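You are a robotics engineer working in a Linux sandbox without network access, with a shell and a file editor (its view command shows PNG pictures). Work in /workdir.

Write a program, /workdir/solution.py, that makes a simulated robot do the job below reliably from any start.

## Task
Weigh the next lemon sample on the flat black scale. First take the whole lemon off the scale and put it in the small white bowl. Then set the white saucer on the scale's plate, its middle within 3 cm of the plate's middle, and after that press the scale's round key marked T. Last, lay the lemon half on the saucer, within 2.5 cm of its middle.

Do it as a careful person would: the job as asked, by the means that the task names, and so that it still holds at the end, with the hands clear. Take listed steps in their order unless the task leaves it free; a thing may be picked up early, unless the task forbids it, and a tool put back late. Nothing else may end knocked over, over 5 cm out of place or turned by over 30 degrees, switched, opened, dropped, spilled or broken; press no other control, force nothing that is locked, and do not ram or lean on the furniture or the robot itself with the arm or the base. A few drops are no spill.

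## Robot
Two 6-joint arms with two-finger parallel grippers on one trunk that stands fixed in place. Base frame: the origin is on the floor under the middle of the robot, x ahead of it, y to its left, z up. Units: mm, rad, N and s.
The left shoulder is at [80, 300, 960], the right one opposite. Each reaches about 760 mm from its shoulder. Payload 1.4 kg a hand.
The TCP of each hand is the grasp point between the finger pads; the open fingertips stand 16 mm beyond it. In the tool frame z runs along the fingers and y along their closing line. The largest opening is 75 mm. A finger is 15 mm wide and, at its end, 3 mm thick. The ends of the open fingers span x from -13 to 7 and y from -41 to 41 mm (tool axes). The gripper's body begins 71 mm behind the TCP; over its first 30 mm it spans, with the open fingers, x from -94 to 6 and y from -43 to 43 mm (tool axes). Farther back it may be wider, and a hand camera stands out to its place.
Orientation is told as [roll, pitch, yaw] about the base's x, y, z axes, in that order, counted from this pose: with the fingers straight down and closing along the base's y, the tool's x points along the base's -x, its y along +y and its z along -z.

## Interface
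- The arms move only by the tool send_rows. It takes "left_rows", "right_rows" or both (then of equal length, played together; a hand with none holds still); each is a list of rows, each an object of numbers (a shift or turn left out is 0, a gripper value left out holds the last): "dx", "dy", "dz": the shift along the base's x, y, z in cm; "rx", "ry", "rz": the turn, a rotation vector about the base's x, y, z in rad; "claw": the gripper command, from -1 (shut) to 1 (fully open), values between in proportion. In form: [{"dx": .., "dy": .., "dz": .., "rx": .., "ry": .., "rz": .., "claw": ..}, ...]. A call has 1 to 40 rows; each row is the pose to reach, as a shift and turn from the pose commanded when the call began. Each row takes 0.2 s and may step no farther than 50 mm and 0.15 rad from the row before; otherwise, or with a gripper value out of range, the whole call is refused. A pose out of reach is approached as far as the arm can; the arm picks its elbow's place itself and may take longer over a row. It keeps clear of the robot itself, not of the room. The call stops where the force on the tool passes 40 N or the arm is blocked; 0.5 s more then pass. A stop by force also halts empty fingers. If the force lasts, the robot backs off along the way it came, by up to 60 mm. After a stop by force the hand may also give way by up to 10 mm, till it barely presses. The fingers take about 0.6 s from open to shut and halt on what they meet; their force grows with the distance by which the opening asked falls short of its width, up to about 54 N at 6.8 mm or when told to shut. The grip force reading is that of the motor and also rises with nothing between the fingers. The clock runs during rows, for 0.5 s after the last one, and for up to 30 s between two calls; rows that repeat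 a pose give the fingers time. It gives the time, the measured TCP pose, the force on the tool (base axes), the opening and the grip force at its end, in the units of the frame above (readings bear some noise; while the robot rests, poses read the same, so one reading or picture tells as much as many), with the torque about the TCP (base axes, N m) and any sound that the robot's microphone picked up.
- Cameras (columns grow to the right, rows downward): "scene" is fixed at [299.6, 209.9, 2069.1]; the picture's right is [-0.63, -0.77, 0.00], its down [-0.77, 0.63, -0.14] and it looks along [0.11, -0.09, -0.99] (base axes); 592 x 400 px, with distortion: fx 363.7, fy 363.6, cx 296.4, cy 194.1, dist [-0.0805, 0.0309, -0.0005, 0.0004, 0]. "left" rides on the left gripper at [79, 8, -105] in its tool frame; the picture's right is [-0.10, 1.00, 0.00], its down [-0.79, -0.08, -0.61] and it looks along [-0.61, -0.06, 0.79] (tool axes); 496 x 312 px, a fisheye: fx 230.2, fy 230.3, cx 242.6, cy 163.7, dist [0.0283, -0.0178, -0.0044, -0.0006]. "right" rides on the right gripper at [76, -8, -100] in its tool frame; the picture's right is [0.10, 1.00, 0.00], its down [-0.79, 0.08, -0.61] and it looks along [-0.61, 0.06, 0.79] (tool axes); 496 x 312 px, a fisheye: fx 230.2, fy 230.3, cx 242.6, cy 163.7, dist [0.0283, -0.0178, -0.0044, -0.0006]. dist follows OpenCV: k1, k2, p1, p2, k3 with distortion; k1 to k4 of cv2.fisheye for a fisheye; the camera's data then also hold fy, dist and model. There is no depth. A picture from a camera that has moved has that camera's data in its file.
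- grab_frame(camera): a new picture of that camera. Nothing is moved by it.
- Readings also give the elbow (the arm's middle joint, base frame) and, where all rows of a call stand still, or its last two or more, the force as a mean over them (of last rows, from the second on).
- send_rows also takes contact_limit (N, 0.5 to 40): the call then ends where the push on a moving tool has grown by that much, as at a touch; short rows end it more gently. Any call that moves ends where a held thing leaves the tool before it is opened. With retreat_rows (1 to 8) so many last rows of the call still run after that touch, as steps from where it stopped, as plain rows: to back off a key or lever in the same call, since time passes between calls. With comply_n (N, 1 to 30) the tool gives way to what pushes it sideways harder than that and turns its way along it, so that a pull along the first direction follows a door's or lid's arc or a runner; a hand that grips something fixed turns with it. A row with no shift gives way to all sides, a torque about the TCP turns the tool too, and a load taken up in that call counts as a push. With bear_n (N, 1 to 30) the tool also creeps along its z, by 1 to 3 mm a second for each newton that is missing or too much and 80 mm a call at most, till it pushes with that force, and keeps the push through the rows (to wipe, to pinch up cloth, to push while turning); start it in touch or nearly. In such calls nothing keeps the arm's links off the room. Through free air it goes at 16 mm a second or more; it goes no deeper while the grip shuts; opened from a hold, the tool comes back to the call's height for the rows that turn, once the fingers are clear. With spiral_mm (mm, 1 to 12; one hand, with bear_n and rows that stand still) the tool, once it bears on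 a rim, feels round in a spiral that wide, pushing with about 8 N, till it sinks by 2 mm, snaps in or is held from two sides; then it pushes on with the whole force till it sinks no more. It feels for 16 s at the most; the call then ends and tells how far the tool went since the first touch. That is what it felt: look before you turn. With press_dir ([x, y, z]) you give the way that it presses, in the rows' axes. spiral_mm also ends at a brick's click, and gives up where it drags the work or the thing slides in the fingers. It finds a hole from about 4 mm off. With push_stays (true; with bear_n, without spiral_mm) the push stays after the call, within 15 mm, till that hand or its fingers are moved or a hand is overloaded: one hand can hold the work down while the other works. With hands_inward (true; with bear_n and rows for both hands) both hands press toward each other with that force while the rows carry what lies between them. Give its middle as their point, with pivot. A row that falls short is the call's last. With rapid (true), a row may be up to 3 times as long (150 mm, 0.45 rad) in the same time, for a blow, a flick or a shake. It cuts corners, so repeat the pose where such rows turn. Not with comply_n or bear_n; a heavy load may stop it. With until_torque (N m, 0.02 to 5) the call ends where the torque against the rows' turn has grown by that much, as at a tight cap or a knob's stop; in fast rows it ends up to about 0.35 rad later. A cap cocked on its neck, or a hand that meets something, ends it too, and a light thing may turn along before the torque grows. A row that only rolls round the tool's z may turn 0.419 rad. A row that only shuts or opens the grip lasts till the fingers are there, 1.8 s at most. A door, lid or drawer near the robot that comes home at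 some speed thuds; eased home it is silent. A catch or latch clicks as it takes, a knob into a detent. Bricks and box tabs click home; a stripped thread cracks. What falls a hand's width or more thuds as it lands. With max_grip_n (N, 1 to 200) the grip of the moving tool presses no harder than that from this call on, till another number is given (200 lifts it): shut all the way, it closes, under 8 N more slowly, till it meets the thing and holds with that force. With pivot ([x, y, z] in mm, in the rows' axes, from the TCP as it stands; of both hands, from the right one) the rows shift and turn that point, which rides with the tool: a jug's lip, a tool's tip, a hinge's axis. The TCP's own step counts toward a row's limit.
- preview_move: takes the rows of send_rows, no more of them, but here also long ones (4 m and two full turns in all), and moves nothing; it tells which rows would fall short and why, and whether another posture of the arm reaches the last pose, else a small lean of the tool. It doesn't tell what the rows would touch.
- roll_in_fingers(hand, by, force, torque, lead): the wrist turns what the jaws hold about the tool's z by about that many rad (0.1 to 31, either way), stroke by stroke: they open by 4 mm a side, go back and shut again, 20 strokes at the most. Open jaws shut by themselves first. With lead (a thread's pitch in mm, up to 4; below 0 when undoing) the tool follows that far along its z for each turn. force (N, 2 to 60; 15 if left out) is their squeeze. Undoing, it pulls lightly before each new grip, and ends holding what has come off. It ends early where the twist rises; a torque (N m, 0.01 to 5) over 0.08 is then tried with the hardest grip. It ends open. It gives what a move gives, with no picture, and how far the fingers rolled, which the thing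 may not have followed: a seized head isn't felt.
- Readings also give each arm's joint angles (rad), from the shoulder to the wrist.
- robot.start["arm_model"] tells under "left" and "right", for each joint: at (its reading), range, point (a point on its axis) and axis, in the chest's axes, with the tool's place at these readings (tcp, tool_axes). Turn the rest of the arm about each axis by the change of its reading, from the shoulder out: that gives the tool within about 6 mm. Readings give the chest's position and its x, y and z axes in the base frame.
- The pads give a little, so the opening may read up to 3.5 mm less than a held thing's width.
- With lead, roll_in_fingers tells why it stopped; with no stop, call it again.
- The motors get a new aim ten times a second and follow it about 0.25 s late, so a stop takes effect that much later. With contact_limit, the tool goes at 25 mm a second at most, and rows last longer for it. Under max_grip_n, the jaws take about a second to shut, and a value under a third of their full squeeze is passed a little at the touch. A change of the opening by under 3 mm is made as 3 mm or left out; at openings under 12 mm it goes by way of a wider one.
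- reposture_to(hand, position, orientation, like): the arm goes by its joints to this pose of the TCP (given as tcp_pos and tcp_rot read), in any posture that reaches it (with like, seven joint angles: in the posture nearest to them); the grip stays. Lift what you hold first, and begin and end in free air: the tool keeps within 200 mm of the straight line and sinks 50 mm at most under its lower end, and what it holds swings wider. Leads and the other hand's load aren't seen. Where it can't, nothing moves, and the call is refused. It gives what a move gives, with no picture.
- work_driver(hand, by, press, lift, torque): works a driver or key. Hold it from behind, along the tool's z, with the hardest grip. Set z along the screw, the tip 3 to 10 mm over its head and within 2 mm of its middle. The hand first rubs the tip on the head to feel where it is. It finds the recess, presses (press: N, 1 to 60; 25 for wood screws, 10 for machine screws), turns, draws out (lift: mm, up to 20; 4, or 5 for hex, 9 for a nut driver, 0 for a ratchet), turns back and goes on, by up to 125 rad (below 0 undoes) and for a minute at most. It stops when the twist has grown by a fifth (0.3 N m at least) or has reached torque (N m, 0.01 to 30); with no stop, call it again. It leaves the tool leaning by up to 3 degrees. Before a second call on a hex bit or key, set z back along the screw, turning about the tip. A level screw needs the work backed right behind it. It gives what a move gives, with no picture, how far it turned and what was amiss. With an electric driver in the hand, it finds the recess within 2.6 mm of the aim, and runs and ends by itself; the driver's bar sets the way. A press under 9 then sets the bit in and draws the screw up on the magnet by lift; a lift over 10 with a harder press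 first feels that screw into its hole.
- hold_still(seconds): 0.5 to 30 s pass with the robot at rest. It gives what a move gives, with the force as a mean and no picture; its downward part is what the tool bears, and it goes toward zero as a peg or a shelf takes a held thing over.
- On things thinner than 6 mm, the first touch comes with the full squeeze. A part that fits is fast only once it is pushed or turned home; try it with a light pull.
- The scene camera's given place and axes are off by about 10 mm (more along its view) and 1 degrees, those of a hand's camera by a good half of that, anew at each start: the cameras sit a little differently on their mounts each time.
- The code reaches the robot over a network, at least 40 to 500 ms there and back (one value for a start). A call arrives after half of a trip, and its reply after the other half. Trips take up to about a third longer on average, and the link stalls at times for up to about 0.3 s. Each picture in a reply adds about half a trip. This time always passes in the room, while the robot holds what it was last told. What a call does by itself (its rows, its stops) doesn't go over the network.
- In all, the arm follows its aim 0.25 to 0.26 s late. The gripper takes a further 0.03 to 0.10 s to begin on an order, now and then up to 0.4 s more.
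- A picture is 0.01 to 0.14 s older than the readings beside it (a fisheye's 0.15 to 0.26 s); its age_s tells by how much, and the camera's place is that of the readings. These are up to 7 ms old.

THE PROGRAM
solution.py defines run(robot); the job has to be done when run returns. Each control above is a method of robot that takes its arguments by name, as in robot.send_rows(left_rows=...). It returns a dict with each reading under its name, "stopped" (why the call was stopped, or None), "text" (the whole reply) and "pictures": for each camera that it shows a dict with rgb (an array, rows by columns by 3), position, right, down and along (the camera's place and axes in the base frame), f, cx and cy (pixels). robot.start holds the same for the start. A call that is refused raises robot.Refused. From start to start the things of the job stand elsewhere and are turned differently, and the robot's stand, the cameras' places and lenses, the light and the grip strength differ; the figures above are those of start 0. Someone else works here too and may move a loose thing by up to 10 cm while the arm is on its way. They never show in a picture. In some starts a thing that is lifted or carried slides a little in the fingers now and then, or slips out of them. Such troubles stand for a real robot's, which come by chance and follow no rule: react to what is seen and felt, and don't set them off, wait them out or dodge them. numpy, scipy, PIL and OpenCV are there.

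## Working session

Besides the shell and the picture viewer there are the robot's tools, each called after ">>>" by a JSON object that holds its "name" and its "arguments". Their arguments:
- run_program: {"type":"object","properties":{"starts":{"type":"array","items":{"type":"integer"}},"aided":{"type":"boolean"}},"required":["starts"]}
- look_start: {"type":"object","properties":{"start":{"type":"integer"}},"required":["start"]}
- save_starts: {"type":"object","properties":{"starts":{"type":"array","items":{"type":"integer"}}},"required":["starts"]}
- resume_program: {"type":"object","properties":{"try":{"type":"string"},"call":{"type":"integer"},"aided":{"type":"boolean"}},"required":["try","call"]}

Start 0 reads:
t: 0.0
left_tcp_pos: [305.9, 299.7, 1032.9]
left_tcp_rot: [-0.007, -0.002, -0.002]
left_ft_force: [-0.1, 0.5, 0.3]
left_moment: [0.01, -0.02, -0.02]
left_finger_gap: 75.0
left_grasp_force: 0.0
left_joint angles: [-0.002, 0.086, 0.0, 1.525, 1.529, 1.564, -0.003]
left_elbow: [101.9, 299.8, 1223.1]
right_tcp_pos: [237.8, -462.1, 1034.1]
right_tcp_rot: [-0.003, -0.003, -0.006]
right_ft_force: [-0.3, 0.2, -0.4]
right_moment: [-0.02, 0.01, -0.02]
right_finger_gap: 75.0
right_grasp_force: 0.0
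right_joint angles: [-0.632, 0.024, 0.0, 1.585, 1.527, 1.571, -0.627]
right_elbow: [81.0, -316.0, 1224.1]
chest position: [-0.1, 0.1, 960.0]
chest axes: [[1.0, 0.0, 0.0], [0.0, 1.0, 0.0], [0.0, 0.0, 1.0]]
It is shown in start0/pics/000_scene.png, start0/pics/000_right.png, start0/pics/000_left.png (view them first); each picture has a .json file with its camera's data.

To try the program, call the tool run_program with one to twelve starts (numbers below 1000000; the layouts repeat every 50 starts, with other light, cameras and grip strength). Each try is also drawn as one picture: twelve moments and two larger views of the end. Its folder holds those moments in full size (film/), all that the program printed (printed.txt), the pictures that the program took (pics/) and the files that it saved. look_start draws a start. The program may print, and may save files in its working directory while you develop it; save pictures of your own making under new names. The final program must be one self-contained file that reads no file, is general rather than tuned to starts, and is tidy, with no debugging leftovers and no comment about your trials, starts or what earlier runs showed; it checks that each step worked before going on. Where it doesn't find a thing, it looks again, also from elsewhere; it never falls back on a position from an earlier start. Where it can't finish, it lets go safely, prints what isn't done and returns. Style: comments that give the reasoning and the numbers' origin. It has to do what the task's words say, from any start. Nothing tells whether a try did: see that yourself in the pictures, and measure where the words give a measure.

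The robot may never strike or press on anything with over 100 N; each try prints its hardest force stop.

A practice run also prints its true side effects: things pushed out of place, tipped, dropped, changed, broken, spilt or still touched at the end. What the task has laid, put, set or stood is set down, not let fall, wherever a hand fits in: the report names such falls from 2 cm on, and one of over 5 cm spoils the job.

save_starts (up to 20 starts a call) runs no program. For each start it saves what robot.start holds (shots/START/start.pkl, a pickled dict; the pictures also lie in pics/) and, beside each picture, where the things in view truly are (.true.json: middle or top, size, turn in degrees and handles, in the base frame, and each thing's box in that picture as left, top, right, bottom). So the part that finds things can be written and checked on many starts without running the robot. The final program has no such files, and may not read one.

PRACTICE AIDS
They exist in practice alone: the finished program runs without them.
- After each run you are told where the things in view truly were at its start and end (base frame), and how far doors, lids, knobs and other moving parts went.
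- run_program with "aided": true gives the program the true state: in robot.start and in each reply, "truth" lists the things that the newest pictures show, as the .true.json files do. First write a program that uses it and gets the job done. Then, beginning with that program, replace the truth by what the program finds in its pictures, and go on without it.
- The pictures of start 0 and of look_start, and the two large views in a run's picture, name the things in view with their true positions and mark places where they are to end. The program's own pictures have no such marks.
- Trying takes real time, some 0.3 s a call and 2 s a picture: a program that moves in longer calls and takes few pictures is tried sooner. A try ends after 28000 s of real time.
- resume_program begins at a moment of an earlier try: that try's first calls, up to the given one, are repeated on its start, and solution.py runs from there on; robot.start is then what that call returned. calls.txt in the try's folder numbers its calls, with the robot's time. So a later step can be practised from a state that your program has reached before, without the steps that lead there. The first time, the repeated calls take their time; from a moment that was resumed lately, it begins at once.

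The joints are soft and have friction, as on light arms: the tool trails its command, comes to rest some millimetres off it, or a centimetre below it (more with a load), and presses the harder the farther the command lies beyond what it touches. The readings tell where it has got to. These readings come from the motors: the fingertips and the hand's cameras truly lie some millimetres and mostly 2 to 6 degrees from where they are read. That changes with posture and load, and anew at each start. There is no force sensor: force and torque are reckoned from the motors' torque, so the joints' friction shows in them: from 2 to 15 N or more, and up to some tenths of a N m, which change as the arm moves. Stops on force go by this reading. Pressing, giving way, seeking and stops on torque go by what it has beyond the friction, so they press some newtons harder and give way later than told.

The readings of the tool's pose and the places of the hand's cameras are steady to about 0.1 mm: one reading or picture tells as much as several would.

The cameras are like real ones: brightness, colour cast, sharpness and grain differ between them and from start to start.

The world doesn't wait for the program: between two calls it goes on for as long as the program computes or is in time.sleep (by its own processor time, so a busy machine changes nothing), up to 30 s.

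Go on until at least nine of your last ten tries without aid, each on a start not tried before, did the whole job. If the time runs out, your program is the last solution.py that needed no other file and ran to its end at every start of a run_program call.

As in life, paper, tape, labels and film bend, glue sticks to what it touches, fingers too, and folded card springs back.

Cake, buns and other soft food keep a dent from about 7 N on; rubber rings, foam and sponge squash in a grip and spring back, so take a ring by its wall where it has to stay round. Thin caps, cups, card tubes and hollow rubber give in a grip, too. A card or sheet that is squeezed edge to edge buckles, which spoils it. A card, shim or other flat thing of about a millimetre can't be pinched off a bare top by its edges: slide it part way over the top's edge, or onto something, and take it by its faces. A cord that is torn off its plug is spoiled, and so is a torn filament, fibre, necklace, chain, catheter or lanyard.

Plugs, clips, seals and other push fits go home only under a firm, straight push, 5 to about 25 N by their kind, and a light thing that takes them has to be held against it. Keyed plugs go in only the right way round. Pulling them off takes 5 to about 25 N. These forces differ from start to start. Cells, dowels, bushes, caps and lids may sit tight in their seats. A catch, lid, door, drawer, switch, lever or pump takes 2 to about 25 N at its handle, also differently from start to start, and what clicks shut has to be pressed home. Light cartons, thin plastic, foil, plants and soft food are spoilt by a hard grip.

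```bash
cd /workdir; ls -laR . | head -50; cat start0/pics/*.json; nproc; free -g; python3 -c "import cv2, scipy, numpy; print(cv2.__version__, scipy.__version__, numpy.__version__)"; pip list 2>/dev/null
```

```text
.:
total 16
drwxr-xr-x  4 agent agent 4096 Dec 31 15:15 .
drwxr-xr-x 22 root  root  4096 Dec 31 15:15 ..
drwxr-xr-x  2 agent agent 4096 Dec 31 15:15 pics
drwxr-xr-x  3 agent agent 4096 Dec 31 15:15 start0

./pics:
total 8
drwxr-xr-x 2 agent agent 4096 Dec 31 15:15 .
drwxr-xr-x 4 agent agent 4096 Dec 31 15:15 ..

./start0:
total 12
drwxr-xr-x 3 agent agent 4096 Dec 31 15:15 .
drwxr-xr-x 4 agent agent 4096 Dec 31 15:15 ..
drwxr-xr-x 2 agent agent 4096 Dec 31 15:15 pics

./start0/pics:
total 760
drwxr-xr-x 2 agent agent   4096 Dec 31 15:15 .
drwxr-xr-x 3 agent agent   4096 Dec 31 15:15 ..
-rw-r--r-- 1 agent agent    275 Jan  1  1970 000_left.json
-rw-r--r-- 1 agent agent 209115 Jan  1  1970 000_left.png
-rw-r--r-- 1 agent agent    274 Jan  1  1970 000_right.json
-rw-r--r-- 1 agent agent 215748 Jan  1  1970 000_right.png
-rw-r--r-- 1 agent agent    274 Jan  1  1970 000_scene.json
-rw-r--r-- 1 agent agent 326339 Jan  1  1970 000_scene.png
{"position": [226.6, 308.2, 1136.9], "right": [0.1006, 0.9949, -0.0066], "down": [0.7853, -0.0753, 0.6145], "along": [0.6109, -0.067, -0.7889], "f": 230.2, "cx": 242.6, "cy": 163.7, "fy": 230.3, "dist": [0.0283, -0.0178, -0.0044, -0.0006], "model": "fisheye", "age_s": 0.198}{"position": [162.0, -468.8, 1133.1], "right": [-0.0921, 0.9958, -0.0039], "down": [0.7849, 0.075, 0.615], "along": [0.6128, 0.0536, -0.7885], "f": 230.2, "cx": 242.6, "cy": 163.7, "fy": 230.3, "dist": [0.0283, -0.0178, -0.0044, -0.0006], "model": "fisheye", "age_s": 0.175}{"position": [299.6, 209.9, 2069.1], "right": [-0.6333, -0.7739, 0.0], "down": [-0.7666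, 0.6273, -0.137], "along": [0.106, -0.0867, -0.9906], "f": 363.7, "cx": 296.4, "cy": 194.1, "fy": 363.6, "dist": [-0.0805, 0.0309, -0.0005, 0.0004, 0], "model": "radial", "age_s": 0.105}2
               total        used        free      shared  buff/cache   available
Mem:               3           0           3           0           0           3
Swap:              0           0           0
4.12.0 1.16.1 2.3.5
```

View /workdir/start0/pics/000_scene.png

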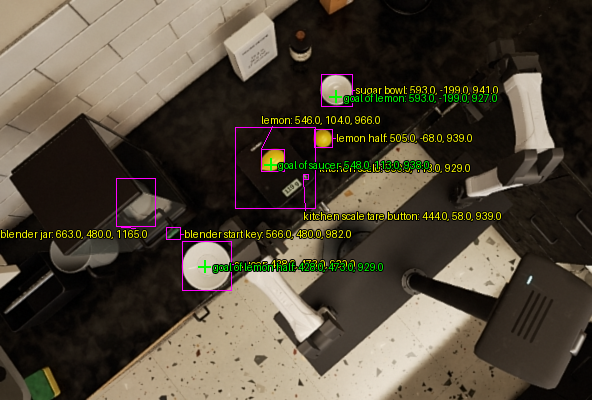

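View /workdir/start0/pics/000_right.png

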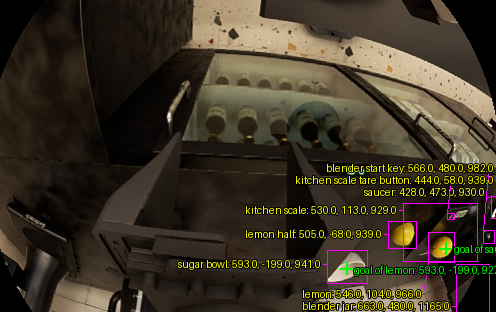

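View /workdir/start0/pics/000_left.png

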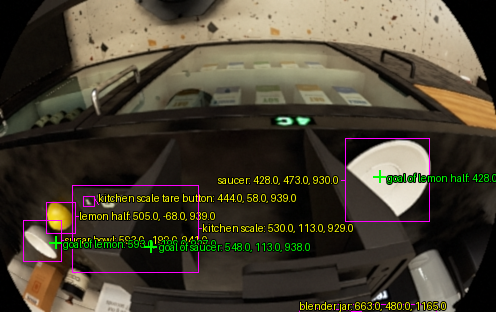

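>>> {"name": "save_starts", "arguments": {"starts": [0,1,2,3,4,5,6,7,8,9,10,11,12,13,14,15,16,17,18,19]}}

```text
shots/0: start.pkl, pics/000_scene.true.json, pics/000_right.true.json, pics/000_left.true.json
shots/1: start.pkl, pics/000_scene.true.json, pics/000_right.true.json, pics/000_left.true.json
shots/2: start.pkl, pics/000_scene.true.json, pics/000_right.true.json, pics/000_left.true.json
shots/3: start.pkl, pics/000_scene.true.json, pics/000_right.true.json, pics/000_left.true.json
shots/4: start.pkl, pics/000_scene.true.json, pics/000_right.true.json, pics/000_left.true.json
shots/5: start.pkl, pics/000_scene.true.json, pics/000_right.true.json, pics/000_left.true.json
shots/6: start.pkl, pics/000_scene.true.json, pics/000_right.true.json, pics/000_left.true.json
shots/7: start.pkl, pics/000_scene.true.json, pics/000_right.true.json, pics/000_left.true.json
shots/8: start.pkl, pics/000_scene.true.json, pics/000_right.true.json, pics/000_left.true.json
shots/9: start.pkl, pics/000_scene.true.json, pics/000_right.true.json, pics/000_left.true.json
shots/10: start.pkl, pics/000_scene.true.json, pics/000_right.true.json, pics/000_left.true.json
shots/11: start.pkl, pics/000_scene.true.json, pics/000_right.true.json, pics/000_left.true.json
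shots/12: start.pkl, pics/000_scene.true.json, pics/000_right.true.json, pics/000_left.true.json
shots/13: start.pkl, pics/000_scene.true.json, pics/000_right.true.json, pics/000_left.true.json
shots/14: start.pkl, pics/000_scene.true.json, pics/000_right.true.json, pics/000_left.true.json
shots/15: start.pkl, pics/000_scene.true.json, pics/000_right.true.json, pics/000_left.true.json
shots/16: start.pkl, pics/000_scene.true.json, pics/000_right.true.json, pics/000_left.true.json
shots/17: start.pkl, pics/000_scene.true.json, pics/000_right.true.json, pics/000_left.true.json
shots/18: start.pkl, pics/000_scene.true.json, pics/000_right.true.json, pics/000_left.true.json
shots/19: start.pkl, pics/000_scene.true.json, pics/000_right.true.json, pics/000_left.true.json
```

```bash
cd /workdir; ls -R shots/0; cat shots/0/pics/000_scene.true.json; python3 -c "
import pickle
d=pickle.load(open('shots/0/start.pkl','rb'))
for k,v in d.items():
    if k=='pictures':
        for c,p in v.items(): print(c,{a:(b if a!='rgb' else b.shape) for a,b in p.items()})
    else: print(k,':',v)
"
```

```text
shots/0:
pics
start.pkl

shots/0/pics:
000_left.json
000_left.png
000_left.true.json
000_right.json
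000_right.png
000_right.true.json
000_scene.json
000_scene.png
000_scene.true.json
{"time_s": 0.0, "things": [{"name": "lemon", "centre": [546.0, 104.0, 966.0], "corners": [[574.0, 97.0, 968.0], [545.0, 150.0, 967.0], [517.0, 106.0, 964.0], [545.0, 65.0, 966.0]], "top_z": 995.0, "box": [261, 149, 284, 171]}, {"name": "sugar bowl", "centre": [593.0, -199.0, 941.0], "size": [100.0, 95.0, 43.0], "yaw": 142.0, "tilt": 0, "foot_top_z": [920.0, 963.0], "box": [321, 74, 352, 106]}, {"name": "saucer", "centre": [428.0, 473.0, 930.0], "size": [150.0, 148.0, 20.0], "yaw": 94.0, "tilt": 0, "foot_top_z": [920.0, 940.0], "box": [182, 241, 231, 290]}, {"name": "kitchen scale pan", "top": [548.0, 113.0, 938.0], "size": [146.0, 140.0], "yaw": -90.0}, {"name": "kitchen scale tare button", "centre": [444.0, 58.0, 939.0], "handles": [[444.0, 58.0, 941.0]], "moves": "slides", "axis": [0.0, 0.0, -1.0], "now": -0.0, "shut_open": [0.0, 2.0], "box": [303, 174, 308, 179]}, {"name": "lemon half", "centre": [505.0, -68.0, 939.0], "size": [58.0, 58.0, 38.0], "yaw": -23.0, "tilt": 0, "foot_top_z": [920.0, 958.0], "box": [314, 129, 332, 147]}, {"name": "kitchen scale", "centre": [530.0, 113.0, 929.0], "size": [170.0, 220.0, 18.0], "yaw": -90.0, "tilt": 0, "foot_top_z": [920.0, 938.0], "box": [235, 127, 315, 208]}, {"name": "blender start key", "centre": [566.0, 480.0, 982.0], "handles": [[562.0, 480.0, 982.0]], "moves": "slides", "axis": [1.0, 0.0, 0.0], "now": -0.0, "shut_open": [0.0, 4.0], "box": [166, 227, 180, 239]}, {"name": "blender jar", "centre": [663.0, 480.0, 1165.0], "size": [120.0, 158.0, 190.0], "yaw": -90.0, "tilt": 0, "foot_top_z": [1070.0, 1260.0], "box": [116, 178, 155, 226]}]}stopped : None
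text : t: 0.0
left_tcp_pos: [305.9, 299.7, 1032.9]
left_tcp_rot: [-0.007, -0.002, -0.002]
left_ft_force: [-0.1, 0.5, 0.3]
left_moment: [0.01, -0.02, -0.02]
left_finger_gap: 75.0
left_grasp_force: 0.0
left_joint angles: [-0.002, 0.086, 0.0, 1.525, 1.529, 1.564, -0.003]
left_elbow: [101.9, 299.8, 1223.1]
right_tcp_pos: [237.8, -462.1, 1034.1]
right_tcp_rot: [-0.003, -0.003, -0.006]
right_ft_force: [-0.3, 0.2, -0.4]
right_moment: [-0.02, 0.01, -0.02]
right_finger_gap: 75.0
right_grasp_force: 0.0
right_joint angles: [-0.632, 0.024, 0.0, 1.585, 1.527, 1.571, -0.627]
right_elbow: [81.0, -316.0, 1224.1]
chest position: [-0.1, 0.1, 960.0]
chest axes: [[1.0, 0.0, 0.0], [0.0, 1.0, 0.0], [0.0, 0.0, 1.0]]
t : 0.0
left_tcp_pos : [305.9, 299.7, 1032.9]
left_tcp_rot : [-0.007, -0.002, -0.002]
left_ft_force : [-0.1, 0.5, 0.3]
left_moment : [0.01, -0.02, -0.02]
left_finger_gap : 75.0
left_grasp_force : 0.0
left_joint angles : [-0.002, 0.086, 0.0, 1.525, 1.529, 1.564, -0.003]
left_elbow : [101.9, 299.8, 1223.1]
right_tcp_pos : [237.8, -462.1, 1034.1]
right_tcp_rot : [-0.003, -0.003, -0.006]
right_ft_force : [-0.3, 0.2, -0.4]
right_moment : [-0.02, 0.01, -0.02]
right_finger_gap : 75.0
right_grasp_force : 0.0
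right_joint angles : [-0.632, 0.024, 0.0, 1.585, 1.527, 1.571, -0.627]
right_elbow : [81.0, -316.0, 1224.1]
chest position : [-0.1, 0.1, 960.0]
chest axes : [[1.0, 0.0, 0.0], [0.0, 1.0, 0.0], [0.0, 0.0, 1.0]]
scene {'position': array([ 299.6,  209.9, 2069.1]), 'right': array([-0.6333, -0.7739,  0.    ]), 'down': array([-0.7666,  0.6273, -0.137 ]), 'along': array([ 0.106 , -0.0867, -0.9906]), 'f': 363.7, 'cx': 296.4, 'cy': 194.1, 'fy': 363.6, 'dist': array([-0.0805,  0.0309, -0.0005,  0.0004,  0.    ]), 'model': 'radial', 'age_s': 0.105, 'rgb': (400, 592, 3)}
right {'position': array([ 162. , -468.8, 1133.1]), 'right': array([-0.0921,  0.9958, -0.0039]), 'down': array([0.7849, 0.075 , 0.615 ]), 'along': array([ 0.6128,  0.0536, -0.7885]), 'f': 230.2, 'cx': 242.6, 'cy': 163.7, 'fy': 230.3, 'dist': array([ 0.0283, -0.0178, -0.0044, -0.0006]), 'model': 'fisheye', 'age_s': 0.175, 'rgb': (312, 496, 3)}
left {'position': array([ 226.6,  308.2, 1136.9]), 'right': array([ 0.1006,  0.9949, -0.0066]), 'down': array([ 0.7853, -0.0753,  0.6145]), 'along': array([ 0.6109, -0.067 , -0.7889]), 'f': 230.2, 'cx': 242.6, 'cy': 163.7, 'fy': 230.3, 'dist': array([ 0.0283, -0.0178, -0.0044, -0.0006]), 'model': 'fisheye', 'age_s': 0.198, 'rgb': (312, 496, 3)}
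arm_model : {'left': {'at': [-0.00209, 0.08465, 0.0, 1.52577, 1.52908, 1.56469, -0.00436], 'range': [[-2.58309, 3.01942], [-1.53589, 2.05949], [0.0, 0.0], [0.03491, 3.05433], [-1.53589, 1.53589], [0.03491, 3.10669], [-2.05949, 2.05949]], 'point': [[60.0, 300.0, -40.9], [80.0, 300.0, 0.0], [80.0, 300.0, 0.0], [102.3, 300.1, 263.1], [349.5, 300.6, 313.3], [389.2, 300.7, 239.4], [349.7, 300.4, 204.0]], 'axis': [[0.0, 0.0, -1.0], [-0.0021, 1.0, 0.0], [0.0, 0.0, 0.0], [-0.0021, 1.0, 0.0], [-0.0021, 1.0, 0.0], [1.0, 0.0021, 0.002], [-0.002, 0.0062, 1.0]], 'slides': [False, False, False, False, False, False, False], 'tcp': [306.0, 299.7, 72.9], 'tool_axes': [[-1.0, 0.0022, -0.0021], [0.0022, 1.0, -0.0062], [0.002, -0.0062, -1.0]]}, 'right': {'at': [-0.63163, 0.02426, 0.0, 1.58476, 1.52769, 1.57132, -0.62692], 'range': [[-2.58309, 3.01942], [-1.53589, 2.05949], [0.0, 0.0], [0.03491, 3.05433], [-1.53589, 1.53589], [0.03491, 3.10669], [-2.05949, 2.05949]], 'point': [[60.0, -300.0, -40.9], [76.2, -311.8, 0.0], [76.2, -311.8, 0.0], [81.3, -315.6, 263.9], [280.8, -461.5, 314.5], [312.9, -485.0, 240.7], [281.2, -461.8, 205.2]], 'axis': [[0.0, 0.0, 1.0], [0.5904, 0.8071, 0.0], [0.0, 0.0, 0.0], [0.5904, 0.8071, 0.0], [0.5904, 0.8071, 0.0], [-0.8071, 0.5904, -0.0049], [0.0037, -0.0032, -1.0]], 'slides': [False, False, False, False, False, False, False], 'tcp': [237.7, -462.0, 74.1], 'tool_axes': [[-1.0, 0.0048, -0.0037], [0.0048, 1.0, -0.0032], [0.0037, -0.0032, -1.0]]}}
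```

>>> {"name": "save_starts", "arguments": {"starts": [20,21,22,23,24,25,26,27,28,29,30,31,32,33,34,35,36,37,38,39]}}

```text
shots/20: start.pkl, pics/000_scene.true.json, pics/000_right.true.json, pics/000_left.true.json
shots/21: start.pkl, pics/000_scene.true.json, pics/000_right.true.json, pics/000_left.true.json
shots/22: start.pkl, pics/000_scene.true.json, pics/000_right.true.json, pics/000_left.true.json
shots/23: start.pkl, pics/000_scene.true.json, pics/000_right.true.json, pics/000_left.true.json
shots/24: start.pkl, pics/000_scene.true.json, pics/000_right.true.json, pics/000_left.true.json
shots/25: start.pkl, pics/000_scene.true.json, pics/000_right.true.json, pics/000_left.true.json
shots/26: start.pkl, pics/000_scene.true.json, pics/000_right.true.json, pics/000_left.true.json
shots/27: start.pkl, pics/000_scene.true.json, pics/000_right.true.json, pics/000_left.true.json
shots/28: start.pkl, pics/000_scene.true.json, pics/000_right.true.json, pics/000_left.true.json
shots/29: start.pkl, pics/000_scene.true.json, pics/000_right.true.json, pics/000_left.true.json
shots/30: start.pkl, pics/000_scene.true.json, pics/000_right.true.json, pics/000_left.true.json
shots/31: start.pkl, pics/000_scene.true.json, pics/000_right.true.json, pics/000_left.true.json
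shots/32: start.pkl, pics/000_scene.true.json, pics/000_right.true.json, pics/000_left.true.json
shots/33: start.pkl, pics/000_scene.true.json, pics/000_right.true.json, pics/000_left.true.json
shots/34: start.pkl, pics/000_scene.true.json, pics/000_right.true.json, pics/000_left.true.json
shots/35: start.pkl, pics/000_scene.true.json, pics/000_right.true.json, pics/000_left.true.json
shots/36: start.pkl, pics/000_scene.true.json, pics/000_right.true.json, pics/000_left.true.json
shots/37: start.pkl, pics/000_scene.true.json, pics/000_right.true.json, pics/000_left.true.json
shots/38: start.pkl, pics/000_scene.true.json, pics/000_right.true.json, pics/000_left.true.json
shots/39: start.pkl, pics/000_scene.true.json, pics/000_right.true.json, pics/000_left.true.json
```

```bash
cd /workdir; mkdir -p dev v; cat > dev/mont.py <<'E'
import sys,pickle,numpy as np,cv2
def load(s): return pickle.load(open(f'/workdir/shots/{s}/start.pkl','rb'))
if __name__=='__main__':
    cam=sys.argv[1]; ss=[int(a) for a in sys.argv[3:]]
    ims=[]
    for s in ss:
        im=load(s)['pictures'][cam]['rgb'][:,:,::-1].copy()
        cv2.putText(im,str(s),(5,20),0,0.7,(0,255,0),2); ims.append(im)
    while len(ims)%3: ims.append(ims[0]*0)
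    cv2.imwrite(sys.argv[2],np.vstack([np.hstack(ims[i:i+3]) for i in range(0,len(ims),3)]))
E
python3 dev/mont.py scene v/m0.png 0 1 2 3 4 5 6 7 8; python3 dev/mont.py scene v/m1.png 9 10 11 12 13 14 15 16 17
python3 - <<'E'
import json,pickle
for s in range(20):
    t=json.load(open(f'/workdir/shots/{s}/pics/000_scene.true.json'))['things']
    d=pickle.load(open(f'/workdir/shots/{s}/start.pkl','rb'))
    print(s,'L',d['left_tcp_pos'],'R',d['right_tcp_pos'],'cam',d['pictures']['scene']['position'],d['pictures']['scene']['f'],d['pictures']['scene']['rgb'].shape, d['chest position'])
    for o in t:
        print('    ',o['name'],o.get('centre',o.get('top')),o.get('size'),o.get('yaw'),o.get('foot_top_z',o.get('top_z')),o.get('corners',''))
E
```

```text
0 L [305.9, 299.7, 1032.9] R [237.8, -462.1, 1034.1] cam [ 299.6  209.9 2069.1] 363.7 (400, 592, 3) [-0.1, 0.1, 960.0]
     lemon [546.0, 104.0, 966.0] None None 995.0 [[574.0, 97.0, 968.0], [545.0, 150.0, 967.0], [517.0, 106.0, 964.0], [545.0, 65.0, 966.0]]
     sugar bowl [593.0, -199.0, 941.0] [100.0, 95.0, 43.0] 142.0 [920.0, 963.0] 
     saucer [428.0, 473.0, 930.0] [150.0, 148.0, 20.0] 94.0 [920.0, 940.0] 
     kitchen scale pan [548.0, 113.0, 938.0] [146.0, 140.0] -90.0 None 
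     kitchen scale tare button [444.0, 58.0, 939.0] None None None 
     lemon half [505.0, -68.0, 939.0] [58.0, 58.0, 38.0] -23.0 [920.0, 958.0] 
     kitchen scale [530.0, 113.0, 929.0] [170.0, 220.0, 18.0] -90.0 [920.0, 938.0] 
     blender start key [566.0, 480.0, 982.0] None None None 
     blender jar [663.0, 480.0, 1165.0] [120.0, 158.0, 190.0] -90.0 [1070.0, 1260.0] 
1 L [305.8, 302.1, 1032.9] R [236.7, -463.3, 1034.9] cam [ 187.6  -96.4 1957.7] 496.3 (400, 592, 3) [0.1, 0.1, 960.1]
     lemon [642.0, -59.0, 966.0] None None 995.0 [[670.0, -66.0, 968.0], [641.0, -13.0, 967.0], [613.0, -57.0, 964.0], [641.0, -98.0, 966.0]]
     sugar bowl [696.0, -270.0, 941.0] [100.0, 95.0, 43.0] -90.0 [920.0, 963.0] 
     saucer [528.0, 148.0, 930.0] [150.0, 148.0, 20.0] -14.0 [920.0, 940.0] 
     kitchen scale pan [644.0, -50.0, 938.0] [146.0, 140.0] -90.0 None 
     kitchen scale tare button [540.0, -105.0, 939.0] None None None 
     lemon half [514.0, -360.0, 939.0] [58.0, 58.0, 38.0] 133.0 [920.0, 958.0] 
     blender start key [566.0, 380.0, 982.0] None None None 
     blender jar [663.0, 380.0, 1165.0] [120.0, 158.0, 190.0] -90.0 [1070.0, 1260.0] 
     blender sound hood [666.0, 380.0, 1288.0] None None None 
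2 L [305.8, 301.5, 1031.4] R [236.4, -462.4, 1033.8] cam [ 492.5 -267.7 2018.1] 378.4 (400, 592, 3) [0.1, 0.0, 960.0]
     lemon [630.0, -59.0, 966.0] None None 995.0 [[658.0, -66.0, 968.0], [629.0, -13.0, 967.0], [601.0, -57.0, 964.0], [629.0, -98.0, 966.0]]
     sugar bowl [569.0, -246.0, 941.0] [100.0, 95.0, 43.0] -174.0 [920.0, 963.0] 
     saucer [491.0, 313.0, 930.0] [150.0, 148.0, 20.0] -158.0 [920.0, 940.0] 
     kitchen scale pan [632.0, -50.0, 938.0] [146.0, 140.0] -90.0 None 
     kitchen scale tare button [528.0, -105.0, 939.0] None None None 
     lemon half [534.0, -360.0, 939.0] [58.0, 58.0, 38.0] 45.0 [920.0, 958.0] 
     blender start key [566.0, 380.0, 982.0] None None None 
     blender jar [663.0, 380.0, 1165.0] [120.0, 158.0, 190.0] -90.0 [1070.0, 1260.0] 
     blender sound hood [666.0, 380.0, 1288.0] None None None 
3 L [306.5, 299.7, 884.8] R [306.2, -300.1, 884.5] cam [ 576.3  224.1 1964.2] 391.8 (400, 592, 3) [0.0, -0.1, 960.0]
     lemon [646.0, 14.0, 966.0] None None 995.0 [[674.0, 7.0, 968.0], [645.0, 60.0, 967.0], [617.0, 16.0, 964.0], [645.0, -25.0, 966.0]]
     sugar bowl [674.0, -332.0, 941.0] [100.0, 95.0, 43.0] -39.0 [920.0, 963.0] 
     saucer [553.0, 300.0, 930.0] [150.0, 148.0, 20.0] 71.0 [920.0, 940.0] 
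     kitchen scale pan [648.0, 23.0, 938.0] [146.0, 140.0] -90.0 None 
     kitchen scale tare button [544.0, -32.0, 939.0] None None None 
     lemon half [590.0, -170.0, 939.0] [58.0, 58.0, 38.0] 44.0 [920.0, 958.0] 
     blender start key [666.0, 380.0, 982.0] None None None 
     soy drink carton [572.0, 249.0, 602.0] [70.0, 72.0, 225.0] -90.0 [489.0, 714.0] 
     oat drink carton [570.0, 361.0, 602.0] [70.0, 72.0, 225.0] -91.0 [489.0, 714.0] 
     cold brew bottle [572.0, -324.0, 573.0] [58.0, 58.0, 168.0] -89.0 [489.0, 657.0] 
     milk fridge door [460.0, 248.0, 490.0] None None None 
     kitchen scale [630.0, 23.0, 929.0] [170.0, 220.0, 18.0] -90.0 [920.0, 938.0] 
     cold brew bottle [572.0, -231.0, 573.0] [58.0, 58.0, 168.0] -93.0 [489.0, 657.0] 
     bottle fridge door [460.0, -372.0, 490.0] None None None 
     whole milk carton [572.0, 137.0, 602.0] [70.0, 72.0, 225.0] -89.0 [489.0, 714.0] 
     whole milk carton [573.0, 473.0, 602.0] [70.0, 72.0, 225.0] -90.0 [489.0, 714.0] 
4 L [306.5, 299.7, 884.7] R [306.1, -302.3, 884.0] cam [ 432.8  -69.7 1953.5] 413.0 (400, 592, 3) [0.1, 0.1, 960.0]
     lemon [655.0, -109.0, 966.0] None None 995.0 [[683.0, -116.0, 968.0], [654.0, -63.0, 967.0], [626.0, -107.0, 964.0], [654.0, -148.0, 966.0]]
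     sugar bowl [660.0, -280.0, 941.0] [100.0, 95.0, 43.0] 175.0 [920.0, 963.0] 
     saucer [541.0, 202.0, 930.0] [150.0, 148.0, 20.0] -84.0 [920.0, 940.0] 
     kitchen scale pan [657.0, -100.0, 938.0] [146.0, 140.0] -90.0 None 
     kitchen scale tare button [553.0, -155.0, 939.0] None None None 
     lemon half [496.0, -338.0, 939.0] [58.0, 58.0, 38.0] 105.0 [920.0, 958.0] 
     blender start key [616.0, 330.0, 982.0] None None None 
     oat drink carton [520.0, 311.0, 602.0] [70.0, 72.0, 225.0] -91.0 [489.0, 714.0] 
     soy drink carton [522.0, 199.0, 602.0] [70.0, 72.0, 225.0] -90.0 [489.0, 714.0] 
     whole milk carton [523.0, 423.0, 602.0] [70.0, 72.0, 225.0] -90.0 [489.0, 714.0] 
     kitchen scale [639.0, -100.0, 929.0] [170.0, 220.0, 18.0] -90.0 [920.0, 938.0] 
     cold brew bottle [522.0, -281.0, 573.0] [58.0, 58.0, 168.0] -93.0 [489.0, 657.0] 
     cold brew bottle [522.0, -374.0, 573.0] [58.0, 58.0, 168.0] -89.0 [489.0, 657.0] 
     cold brew bottle [521.0, -188.0, 573.0] [58.0, 58.0, 168.0] -89.0 [489.0, 657.0] 
     milk fridge door [410.0, 198.0, 490.0] None None None 
     whole milk carton [522.0, 87.0, 602.0] [70.0, 72.0, 225.0] -89.0 [489.0, 714.0] 
5 L [306.5, 300.2, 885.1] R [306.7, -302.3, 884.4] cam [ 628.9  -83.1 1907.2] 390.9 (400, 592, 3) [0.0, 0.1, 960.0]
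     lemon [627.0, -9.0, 966.0] None None 995.0 [[655.0, -16.0, 968.0], [626.0, 37.0, 967.0], [598.0, -7.0, 964.0], [626.0, -48.0, 966.0]]
     sugar bowl [615.0, -218.0, 941.0] [100.0, 95.0, 43.0] -119.0 [920.0, 963.0] 
     saucer [529.0, 251.0, 930.0] [150.0, 148.0, 20.0] 144.0 [920.0, 940.0] 
     kitchen scale pan [629.0, 0.0, 938.0] [146.0, 140.0] -90.0 None 
     kitchen scale tare button [525.0, -55.0, 939.0] None None None 
     lemon half [434.0, -127.0, 939.0] [58.0, 58.0, 38.0] 176.0 [920.0, 958.0] 
     blender start key [616.0, 430.0, 982.0] None None None 
     soy drink carton [522.0, 299.0, 602.0] [70.0, 72.0, 225.0] -90.0 [489.0, 714.0] 
     oat drink carton [520.0, 411.0, 602.0] [70.0, 72.0, 225.0] -91.0 [489.0, 714.0] 
     whole milk carton [522.0, 187.0, 602.0] [70.0, 72.0, 225.0] -89.0 [489.0, 714.0] 
     cold brew bottle [522.0, -274.0, 573.0] [58.0, 58.0, 168.0] -89.0 [489.0, 657.0] 
     cold brew bottle [523.0, -366.0, 573.0] [58.0, 58.0, 168.0] -91.0 [489.0, 657.0] 
     bottle fridge door [410.0, -322.0, 490.0] None None None 
     milk fridge door [410.0, 298.0, 490.0] None None None 
     cold brew bottle [522.0, -181.0, 573.0] [58.0, 58.0, 168.0] -93.0 [489.0, 657.0] 
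     cold brew bottle [523.0, -460.0, 573.0] [58.0, 58.0, 168.0] -89.0 [489.0, 657.0] 
6 L [306.0, 298.4, 1033.2] R [238.9, -464.5, 1034.9] cam [ 383.6  190.9 1958. ] 414.3 (400, 592, 3) [-0.0, 0.2, 959.9]
     lemon [646.0, -159.0, 966.0] None None 995.0 [[674.0, -166.0, 968.0], [645.0, -113.0, 967.0], [617.0, -157.0, 964.0], [645.0, -198.0, 966.0]]
     sugar bowl [700.0, -370.0, 941.0] [100.0, 95.0, 43.0] -90.0 [920.0, 963.0] 
     saucer [503.0, 72.0, 930.0] [150.0, 148.0, 20.0] -125.0 [920.0, 940.0] 
     kitchen scale pan [648.0, -150.0, 938.0] [146.0, 140.0] -90.0 None 
     kitchen scale tare button [544.0, -205.0, 939.0] None None None 
     lemon half [557.0, -366.0, 939.0] [58.0, 58.0, 38.0] -72.0 [920.0, 958.0] 
     blender start key [566.0, 280.0, 982.0] None None None 
     blender jar [663.0, 280.0, 1165.0] [120.0, 158.0, 190.0] -90.0 [1070.0, 1260.0] 
     spare blender jar [658.0, 495.0, 1015.0] [120.0, 158.0, 190.0] -90.0 [920.0, 1110.0] 
     blender sound hood [666.0, 280.0, 1288.0] None None None 
7 L [299.8, 245.5, 884.6] R [303.2, -297.9, 884.5] cam [ 397.3   70.5 1929.7] 370.0 (400, 592, 3) [-0.0, 0.0, 960.0]
     lemon [538.0, 41.0, 966.0] None None 995.0 [[566.0, 34.0, 968.0], [537.0, 87.0, 967.0], [509.0, 43.0, 964.0], [537.0, 2.0, 966.0]]
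     sugar bowl [538.0, -281.0, 941.0] [100.0, 95.0, 43.0] 106.0 [920.0, 963.0] 
     saucer [463.0, 251.0, 930.0] [150.0, 148.0, 20.0] -168.0 [920.0, 940.0] 
     kitchen scale pan [540.0, 50.0, 938.0] [146.0, 140.0] -90.0 None 
     kitchen scale tare button [436.0, -5.0, 939.0] None None None 
     lemon half [455.0, -116.0, 939.0] [58.0, 58.0, 38.0] 24.0 [920.0, 958.0] 
     kitchen scale [522.0, 50.0, 929.0] [170.0, 220.0, 18.0] -90.0 [920.0, 938.0] 
     whole milk carton [522.0, 237.0, 602.0] [70.0, 72.0, 225.0] -89.0 [489.0, 714.0] 
     soy drink carton [522.0, 349.0, 602.0] [70.0, 72.0, 225.0] -90.0 [489.0, 714.0] 
     oat drink carton [520.0, 126.0, 602.0] [70.0, 72.0, 225.0] -91.0 [489.0, 714.0] 
     cold brew bottle [523.0, -316.0, 573.0] [58.0, 58.0, 168.0] -91.0 [489.0, 657.0] 
     cold brew bottle [522.0, -224.0, 573.0] [58.0, 58.0, 168.0] -89.0 [489.0, 657.0] 
     blender start key [616.0, 480.0, 982.0] None None None 
     bottle fridge door [410.0, -272.0, 490.0] None None None 
     cold brew bottle [523.0, -410.0, 573.0] [58.0, 58.0, 168.0] -89.0 [489.0, 657.0] 
     milk fridge door [410.0, 348.0, 490.0] None None None 
8 L [305.2, 301.3, 884.5] R [307.7, -301.1, 884.5] cam [ 404.6 -309.9 1893.9] 460.8 (400, 592, 3) [0.0, -0.2, 960.0]
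     lemon [596.0, -9.0, 966.0] None None 995.0 [[624.0, -16.0, 968.0], [595.0, 37.0, 967.0], [567.0, -7.0, 964.0], [595.0, -48.0, 966.0]]
     sugar bowl [655.0, -291.0, 941.0] [100.0, 95.0, 43.0] -118.0 [920.0, 963.0] 
     saucer [541.0, 224.0, 930.0] [150.0, 148.0, 20.0] -27.0 [920.0, 940.0] 
     kitchen scale pan [598.0, 0.0, 938.0] [146.0, 140.0] -90.0 None 
     kitchen scale tare button [494.0, -55.0, 939.0] None None None 
     lemon half [538.0, -235.0, 939.0] [58.0, 58.0, 38.0] 66.0 [920.0, 958.0] 
     blender start key [616.0, 480.0, 982.0] None None None 
     soy drink carton [522.0, 349.0, 602.0] [70.0, 72.0, 225.0] -90.0 [489.0, 714.0] 
     whole milk carton [522.0, 237.0, 602.0] [70.0, 72.0, 225.0] -89.0 [489.0, 714.0] 
     cold brew bottle [523.0, -316.0, 573.0] [58.0, 58.0, 168.0] -91.0 [489.0, 657.0] 
     oat drink carton [520.0, 461.0, 602.0] [70.0, 72.0, 225.0] -91.0 [489.0, 714.0] 
     cold brew bottle [522.0, -224.0, 573.0] [58.0, 58.0, 168.0] -89.0 [489.0, 657.0] 
     oat drink carton [520.0, 126.0, 602.0] [70.0, 72.0, 225.0] -91.0 [489.0, 714.0] 
     cold brew bottle [523.0, -410.0, 573.0] [58.0, 58.0, 168.0] -89.0 [489.0, 657.0] 
     kitchen scale [580.0, 0.0, 929.0] [170.0, 220.0, 18.0] -90.0 [920.0, 938.0] 
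     bottle fridge door [410.0, -272.0, 490.0] None None None 
9 L [238.7, 462.5, 1034.1] R [393.6, -302.4, 884.1] cam [  61.4    7.  2077.1] 405.5 (400, 592, 3) [-0.0, -0.0, 959.9]
     lemon [526.0, 513.0, 966.0] None None 995.0 [[551.0, 528.0, 968.0], [493.0, 546.0, 967.0], [504.0, 494.0, 964.0], [553.0, 485.0, 966.0]]
     sugar bowl [621.0, 325.0, 941.0] [100.0, 95.0, 43.0] -143.0 [920.0, 963.0] 
     saucer [158.0, 636.0, 930.0] [150.0, 148.0, 20.0] -116.0 [920.0, 940.0] 
     kitchen scale tare button [486.0, 409.0, 939.0] None None None 
     lemon half [540.0, 257.0, 939.0] [58.0, 58.0, 38.0] -61.0 [920.0, 958.0] 
     kitchen scale [508.0, 508.0, 929.0] [170.0, 220.0, 18.0] -45.0 [920.0, 938.0] 
     blender start key [167.0, 775.0, 982.0] None None None 
     blender jar [235.0, 843.0, 1165.0] [120.0, 158.0, 190.0] -45.0 [1070.0, 1260.0] 
10 L [307.3, 299.5, 884.7] R [302.4, -302.2, 884.3] cam [ 558.5  -82.2 1925.9] 429.5 (400, 592, 3) [0.1, 0.1, 960.1]
     lemon [530.0, 41.0, 966.0] None None 995.0 [[558.0, 34.0, 968.0], [529.0, 87.0, 967.0], [501.0, 43.0, 964.0], [529.0, 2.0, 966.0]]
     sugar bowl [552.0, -301.0, 941.0] [100.0, 95.0, 43.0] -104.0 [920.0, 963.0] 
     saucer [529.0, 257.0, 930.0] [150.0, 148.0, 20.0] -11.0 [920.0, 940.0] 
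     kitchen scale pan [532.0, 50.0, 938.0] [146.0, 140.0] -90.0 None 
     kitchen scale tare button [428.0, -5.0, 939.0] None None None 
     lemon half [488.0, -141.0, 939.0] [58.0, 58.0, 38.0] -55.0 [920.0, 958.0] 
     kitchen scale [514.0, 50.0, 929.0] [170.0, 220.0, 18.0] -90.0 [920.0, 938.0] 
     blender start key [616.0, 480.0, 982.0] None None None 
     soy drink carton [522.0, 349.0, 602.0] [70.0, 72.0, 225.0] -90.0 [489.0, 714.0] 
     whole milk carton [522.0, 237.0, 602.0] [70.0, 72.0, 225.0] -89.0 [489.0, 714.0] 
     cold brew bottle [523.0, -316.0, 573.0] [58.0, 58.0, 168.0] -91.0 [489.0, 657.0] 
     oat drink carton [520.0, 461.0, 602.0] [70.0, 72.0, 225.0] -91.0 [489.0, 714.0] 
     cold brew bottle [522.0, -224.0, 573.0] [58.0, 58.0, 168.0] -89.0 [489.0, 657.0] 
     oat drink carton [520.0, 126.0, 602.0] [70.0, 72.0, 225.0] -91.0 [489.0, 714.0] 
     bottle fridge door [410.0, -272.0, 490.0] None None None 
     cold brew bottle [523.0, -410.0, 573.0] [58.0, 58.0, 168.0] -89.0 [489.0, 657.0] 
11 L [306.4, 298.4, 1033.2] R [237.8, -461.5, 1034.5] cam [ 272.3 -511.4 2070.2] 480.2 (400, 592, 3) [-0.1, 0.0, 960.0]
     lemon [521.0, -534.0, 966.0] None None 995.0 [[536.0, -559.0, 968.0], [553.0, -501.0, 967.0], [502.0, -512.0, 964.0], [493.0, -561.0, 966.0]]
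     sugar bowl [410.0, -721.0, 941.0] [100.0, 95.0, 43.0] -135.0 [920.0, 963.0] 
     saucer [593.0, -286.0, 930.0] [150.0, 148.0, 20.0] 98.0 [920.0, 940.0] 
     kitchen scale pan [529.0, -529.0, 938.0] [146.0, 140.0] -135.0 None 
     kitchen scale tare button [416.0, -494.0, 939.0] None None None 
     lemon half [260.0, -605.0, 939.0] [58.0, 58.0, 38.0] 99.0 [920.0, 958.0] 
     kitchen scale [516.0, -516.0, 929.0] [170.0, 220.0, 18.0] -135.0 [920.0, 938.0] 
12 L [305.6, 299.9, 885.0] R [306.8, -300.6, 884.4] cam [ 484.6  114.4 2032.7] 384.8 (400, 592, 3) [-0.2, -0.1, 960.0]
     lemon [554.0, -9.0, 966.0] None None 995.0 [[582.0, -16.0, 968.0], [553.0, 37.0, 967.0], [525.0, -7.0, 964.0], [553.0, -48.0, 966.0]]
     sugar bowl [653.0, -347.0, 941.0] [100.0, 95.0, 43.0] 124.0 [920.0, 963.0] 
     saucer [483.0, 358.0, 930.0] [150.0, 148.0, 20.0] 39.0 [920.0, 940.0] 
     kitchen scale pan [556.0, 0.0, 938.0] [146.0, 140.0] -90.0 None 
     kitchen scale tare button [452.0, -55.0, 939.0] None None None 
     lemon half [489.0, -240.0, 939.0] [58.0, 58.0, 38.0] -104.0 [920.0, 958.0] 
     blender start key [616.0, 430.0, 982.0] None None None 
     soy drink carton [522.0, 299.0, 602.0] [70.0, 72.0, 225.0] -90.0 [489.0, 714.0] 
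     kitchen scale [538.0, 0.0, 929.0] [170.0, 220.0, 18.0] -90.0 [920.0, 938.0] 
     oat drink carton [520.0, 411.0, 602.0] [70.0, 72.0, 225.0] -91.0 [489.0, 714.0] 
     whole milk carton [522.0, 187.0, 602.0] [70.0, 72.0, 225.0] -89.0 [489.0, 714.0] 
     cold brew bottle [522.0, -274.0, 573.0] [58.0, 58.0, 168.0] -89.0 [489.0, 657.0] 
     cold brew bottle [523.0, -366.0, 573.0] [58.0, 58.0, 168.0] -91.0 [489.0, 657.0] 
     milk fridge door [410.0, 298.0, 490.0] None None None 
     bottle fridge door [410.0, -322.0, 490.0] None None None 
     cold brew bottle [522.0, -181.0, 573.0] [58.0, 58.0, 168.0] -93.0 [489.0, 657.0] 
13 L [308.0, 302.4, 885.0] R [305.2, -301.7, 884.4] cam [ 259.8 -207.2 1967.7] 508.0 (400, 592, 3) [0.1, 0.0, 959.8]
     lemon [547.0, -59.0, 966.0] None None 995.0 [[575.0, -66.0, 968.0], [546.0, -13.0, 967.0], [518.0, -57.0, 964.0], [546.0, -98.0, 966.0]]
     sugar bowl [548.0, -405.0, 941.0] [100.0, 95.0, 43.0] -59.0 [920.0, 963.0] 
     saucer [499.0, 269.0, 930.0] [150.0, 148.0, 20.0] -54.0 [920.0, 940.0] 
     kitchen scale pan [549.0, -50.0, 938.0] [146.0, 140.0] -90.0 None 
     kitchen scale tare button [445.0, -105.0, 939.0] None None None 
     lemon half [563.0, -181.0, 939.0] [58.0, 58.0, 38.0] -81.0 [920.0, 958.0] 
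     blender start key [616.0, 380.0, 982.0] None None None 
     kitchen scale [531.0, -50.0, 929.0] [170.0, 220.0, 18.0] -90.0 [920.0, 938.0] 
     oat drink carton [520.0, 361.0, 602.0] [70.0, 72.0, 225.0] -91.0 [489.0, 714.0] 
     soy drink carton [522.0, 249.0, 602.0] [70.0, 72.0, 225.0] -90.0 [489.0, 714.0] 
     cold brew bottle [522.0, -324.0, 573.0] [58.0, 58.0, 168.0] -89.0 [489.0, 657.0] 
     cold brew bottle [522.0, -231.0, 573.0] [58.0, 58.0, 168.0] -93.0 [489.0, 657.0] 
     whole milk carton [522.0, 137.0, 602.0] [70.0, 72.0, 225.0] -89.0 [489.0, 714.0] 
     whole milk carton [523.0, 473.0, 602.0] [70.0, 72.0, 225.0] -90.0 [489.0, 714.0] 
     cold brew bottle [523.0, -416.0, 573.0] [58.0, 58.0, 168.0] -91.0 [489.0, 657.0] 
     milk fridge door [410.0, 248.0, 490.0] None None None 
14 L [303.2, 302.5, 1032.8] R [236.8, -463.1, 1034.8] cam [ 397.  -218.8 2013.8] 451.4 (400, 592, 3) [0.2, -0.1, 959.9]
     lemon [605.0, 41.0, 966.0] None None 995.0 [[633.0, 34.0, 968.0], [604.0, 87.0, 967.0], [576.0, 43.0, 964.0], [604.0, 2.0, 966.0]]
     sugar bowl [542.0, -213.0, 941.0] [100.0, 95.0, 43.0] 93.0 [920.0, 963.0] 
     saucer [424.0, 333.0, 930.0] [150.0, 148.0, 20.0] 158.0 [920.0, 940.0] 
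     kitchen scale pan [607.0, 50.0, 938.0] [146.0, 140.0] -90.0 None 
     kitchen scale tare button [503.0, -5.0, 939.0] None None None 
     lemon half [527.0, -92.0, 939.0] [58.0, 58.0, 38.0] 144.0 [920.0, 958.0] 
     blender start key [566.0, 480.0, 982.0] None None None 
     kitchen scale [589.0, 50.0, 929.0] [170.0, 220.0, 18.0] -90.0 [920.0, 938.0] 
     blender jar [663.0, 480.0, 1165.0] [120.0, 158.0, 190.0] -90.0 [1070.0, 1260.0] 
15 L [306.3, 297.6, 1033.4] R [237.9, -461.4, 1033.8] cam [ 247.  -481.5 2078.8] 415.7 (400, 592, 3) [-0.2, -0.1, 960.1]
     lemon [567.0, -509.0, 966.0] None None 995.0 [[582.0, -534.0, 968.0], [599.0, -476.0, 967.0], [548.0, -487.0, 964.0], [539.0, -536.0, 966.0]]
     sugar bowl [456.0, -697.0, 941.0] [100.0, 95.0, 43.0] -135.0 [920.0, 963.0] 
     saucer [629.0, -150.0, 930.0] [150.0, 148.0, 20.0] -155.0 [920.0, 940.0] 
     kitchen scale pan [575.0, -504.0, 938.0] [146.0, 140.0] -135.0 None 
     kitchen scale tare button [462.0, -469.0, 939.0] None None None 
     lemon half [252.0, -619.0, 939.0] [58.0, 58.0, 38.0] 104.0 [920.0, 958.0] 
     kitchen scale [562.0, -491.0, 929.0] [170.0, 220.0, 18.0] -135.0 [920.0, 938.0] 
16 L [306.7, 302.2, 885.6] R [308.5, -300.0, 885.0] cam [ 349.8  397.8 1901.2] 327.7 (400, 592, 3) [-0.0, -0.0, 959.9]
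     lemon [555.0, -9.0, 966.0] None None 995.0 [[583.0, -16.0, 968.0], [554.0, 37.0, 967.0], [526.0, -7.0, 964.0], [554.0, -48.0, 966.0]]
     sugar bowl [559.0, -283.0, 941.0] [100.0, 95.0, 43.0] -19.0 [920.0, 963.0] 
     saucer [534.0, 358.0, 930.0] [150.0, 148.0, 20.0] -129.0 [920.0, 940.0] 
     kitchen scale pan [557.0, 0.0, 938.0] [146.0, 140.0] -90.0 None 
     kitchen scale tare button [453.0, -55.0, 939.0] None None None 
     lemon half [604.0, -176.0, 939.0] [58.0, 58.0, 38.0] 93.0 [920.0, 958.0] 
     blender start key [616.0, 430.0, 982.0] None None None 
     soy drink carton [522.0, 299.0, 602.0] [70.0, 72.0, 225.0] -90.0 [489.0, 714.0] 
     kitchen scale [539.0, 0.0, 929.0] [170.0, 220.0, 18.0] -90.0 [920.0, 938.0] 
     oat drink carton [520.0, 411.0, 602.0] [70.0, 72.0, 225.0] -91.0 [489.0, 714.0] 
     whole milk carton [522.0, 187.0, 602.0] [70.0, 72.0, 225.0] -89.0 [489.0, 714.0] 
     cold brew bottle [522.0, -274.0, 573.0] [58.0, 58.0, 168.0] -89.0 [489.0, 657.0] 
     cold brew bottle [523.0, -366.0, 573.0] [58.0, 58.0, 168.0] -91.0 [489.0, 657.0] 
     bottle fridge door [410.0, -322.0, 490.0] None None None 
     milk fridge door [410.0, 298.0, 490.0] None None None 
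     cold brew bottle [522.0, -181.0, 573.0] [58.0, 58.0, 168.0] -93.0 [489.0, 657.0] 
17 L [305.6, 300.7, 1032.9] R [237.8, -461.5, 1034.0] cam [ 322.7  291.2 1998.3] 340.1 (400, 592, 3) [-0.1, -0.0, 960.0]
     lemon [546.0, 22.0, 966.0] None None 995.0 [[574.0, 15.0, 968.0], [545.0, 68.0, 967.0], [517.0, 24.0, 964.0], [545.0, -17.0, 966.0]]
     sugar bowl [507.0, -129.0, 941.0] [100.0, 95.0, 43.0] 104.0 [920.0, 963.0] 
     saucer [450.0, 379.0, 930.0] [150.0, 148.0, 20.0] 20.0 [920.0, 940.0] 
     kitchen scale pan [548.0, 31.0, 938.0] [146.0, 140.0] -90.0 None 
     kitchen scale tare button [444.0, -24.0, 939.0] None None None 
     lemon half [434.0, -264.0, 939.0] [58.0, 58.0, 38.0] 5.0 [920.0, 958.0] 
     blender start key [566.0, 430.0, 982.0] None None None 
     kitchen scale [530.0, 31.0, 929.0] [170.0, 220.0, 18.0] -90.0 [920.0, 938.0] 
     blender jar [663.0, 430.0, 1165.0] [120.0, 158.0, 190.0] -90.0 [1070.0, 1260.0] 
18 L [306.1, 300.1, 1033.5] R [237.0, -463.2, 1034.7] cam [ 531.  -116.6 2020.9] 394.6 (400, 592, 3) [0.1, -0.1, 960.0]
     lemon [647.0, 41.0, 966.0] None None 995.0 [[675.0, 34.0, 968.0], [646.0, 87.0, 967.0], [618.0, 43.0, 964.0], [646.0, 2.0, 966.0]]
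     sugar bowl [594.0, -233.0, 941.0] [100.0, 95.0, 43.0] 124.0 [920.0, 963.0] 
     saucer [516.0, 296.0, 930.0] [150.0, 148.0, 20.0] 175.0 [920.0, 940.0] 
     kitchen scale pan [649.0, 50.0, 938.0] [146.0, 140.0] -90.0 None 
     kitchen scale tare button [545.0, -5.0, 939.0] None None None 
     lemon half [449.0, -26.0, 939.0] [58.0, 58.0, 38.0] -60.0 [920.0, 958.0] 
     blender start key [566.0, 480.0, 982.0] None None None 
     kitchen scale [631.0, 50.0, 929.0] [170.0, 220.0, 18.0] -90.0 [920.0, 938.0] 
     blender jar [663.0, 480.0, 1165.0] [120.0, 158.0, 190.0] -90.0 [1070.0, 1260.0] 
19 L [304.5, 299.9, 885.6] R [307.3, -300.8, 884.4] cam [ 563.8  457.7 2198.8] 508.0 (400, 592, 3) [-0.1, -0.0, 960.0]
     lemon [556.0, -9.0, 966.0] None None 995.0 [[584.0, -16.0, 968.0], [555.0, 37.0, 967.0], [527.0, -7.0, 964.0], [555.0, -48.0, 966.0]]
     sugar bowl [640.0, -281.0, 941.0] [100.0, 95.0, 43.0] -2.0 [920.0, 963.0] 
     saucer [557.0, 215.0, 930.0] [150.0, 148.0, 20.0] 42.0 [920.0, 940.0] 
     kitchen scale pan [558.0, 0.0, 938.0] [146.0, 140.0] -90.0 None 
     kitchen scale tare button [454.0, -55.0, 939.0] None None None 
     lemon half [452.0, -288.0, 939.0] [58.0, 58.0, 38.0] 157.0 [920.0, 958.0] 
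     blender start key [616.0, 430.0, 982.0] None None None 
     soy drink carton [522.0, 299.0, 602.0] [70.0, 72.0, 225.0] -90.0 [489.0, 714.0] 
     kitchen scale [540.0, 0.0, 929.0] [170.0, 220.0, 18.0] -90.0 [920.0, 938.0] 
     oat drink carton [520.0, 411.0, 602.0] [70.0, 72.0, 225.0] -91.0 [489.0, 714.0] 
     whole milk carton [522.0, 187.0, 602.0] [70.0, 72.0, 225.0] -89.0 [489.0, 714.0] 
     cold brew bottle [522.0, -274.0, 573.0] [58.0, 58.0, 168.0] -89.0 [489.0, 657.0] 
     cold brew bottle [523.0, -366.0, 573.0] [58.0, 58.0, 168.0] -91.0 [489.0, 657.0] 
     bottle fridge door [410.0, -322.0, 490.0] None None None 
     milk fridge door [410.0, 298.0, 490.0] None None None 
     cold brew bottle [522.0, -181.0, 573.0] [58.0, 58.0, 168.0] -93.0 [489.0, 657.0] 
```

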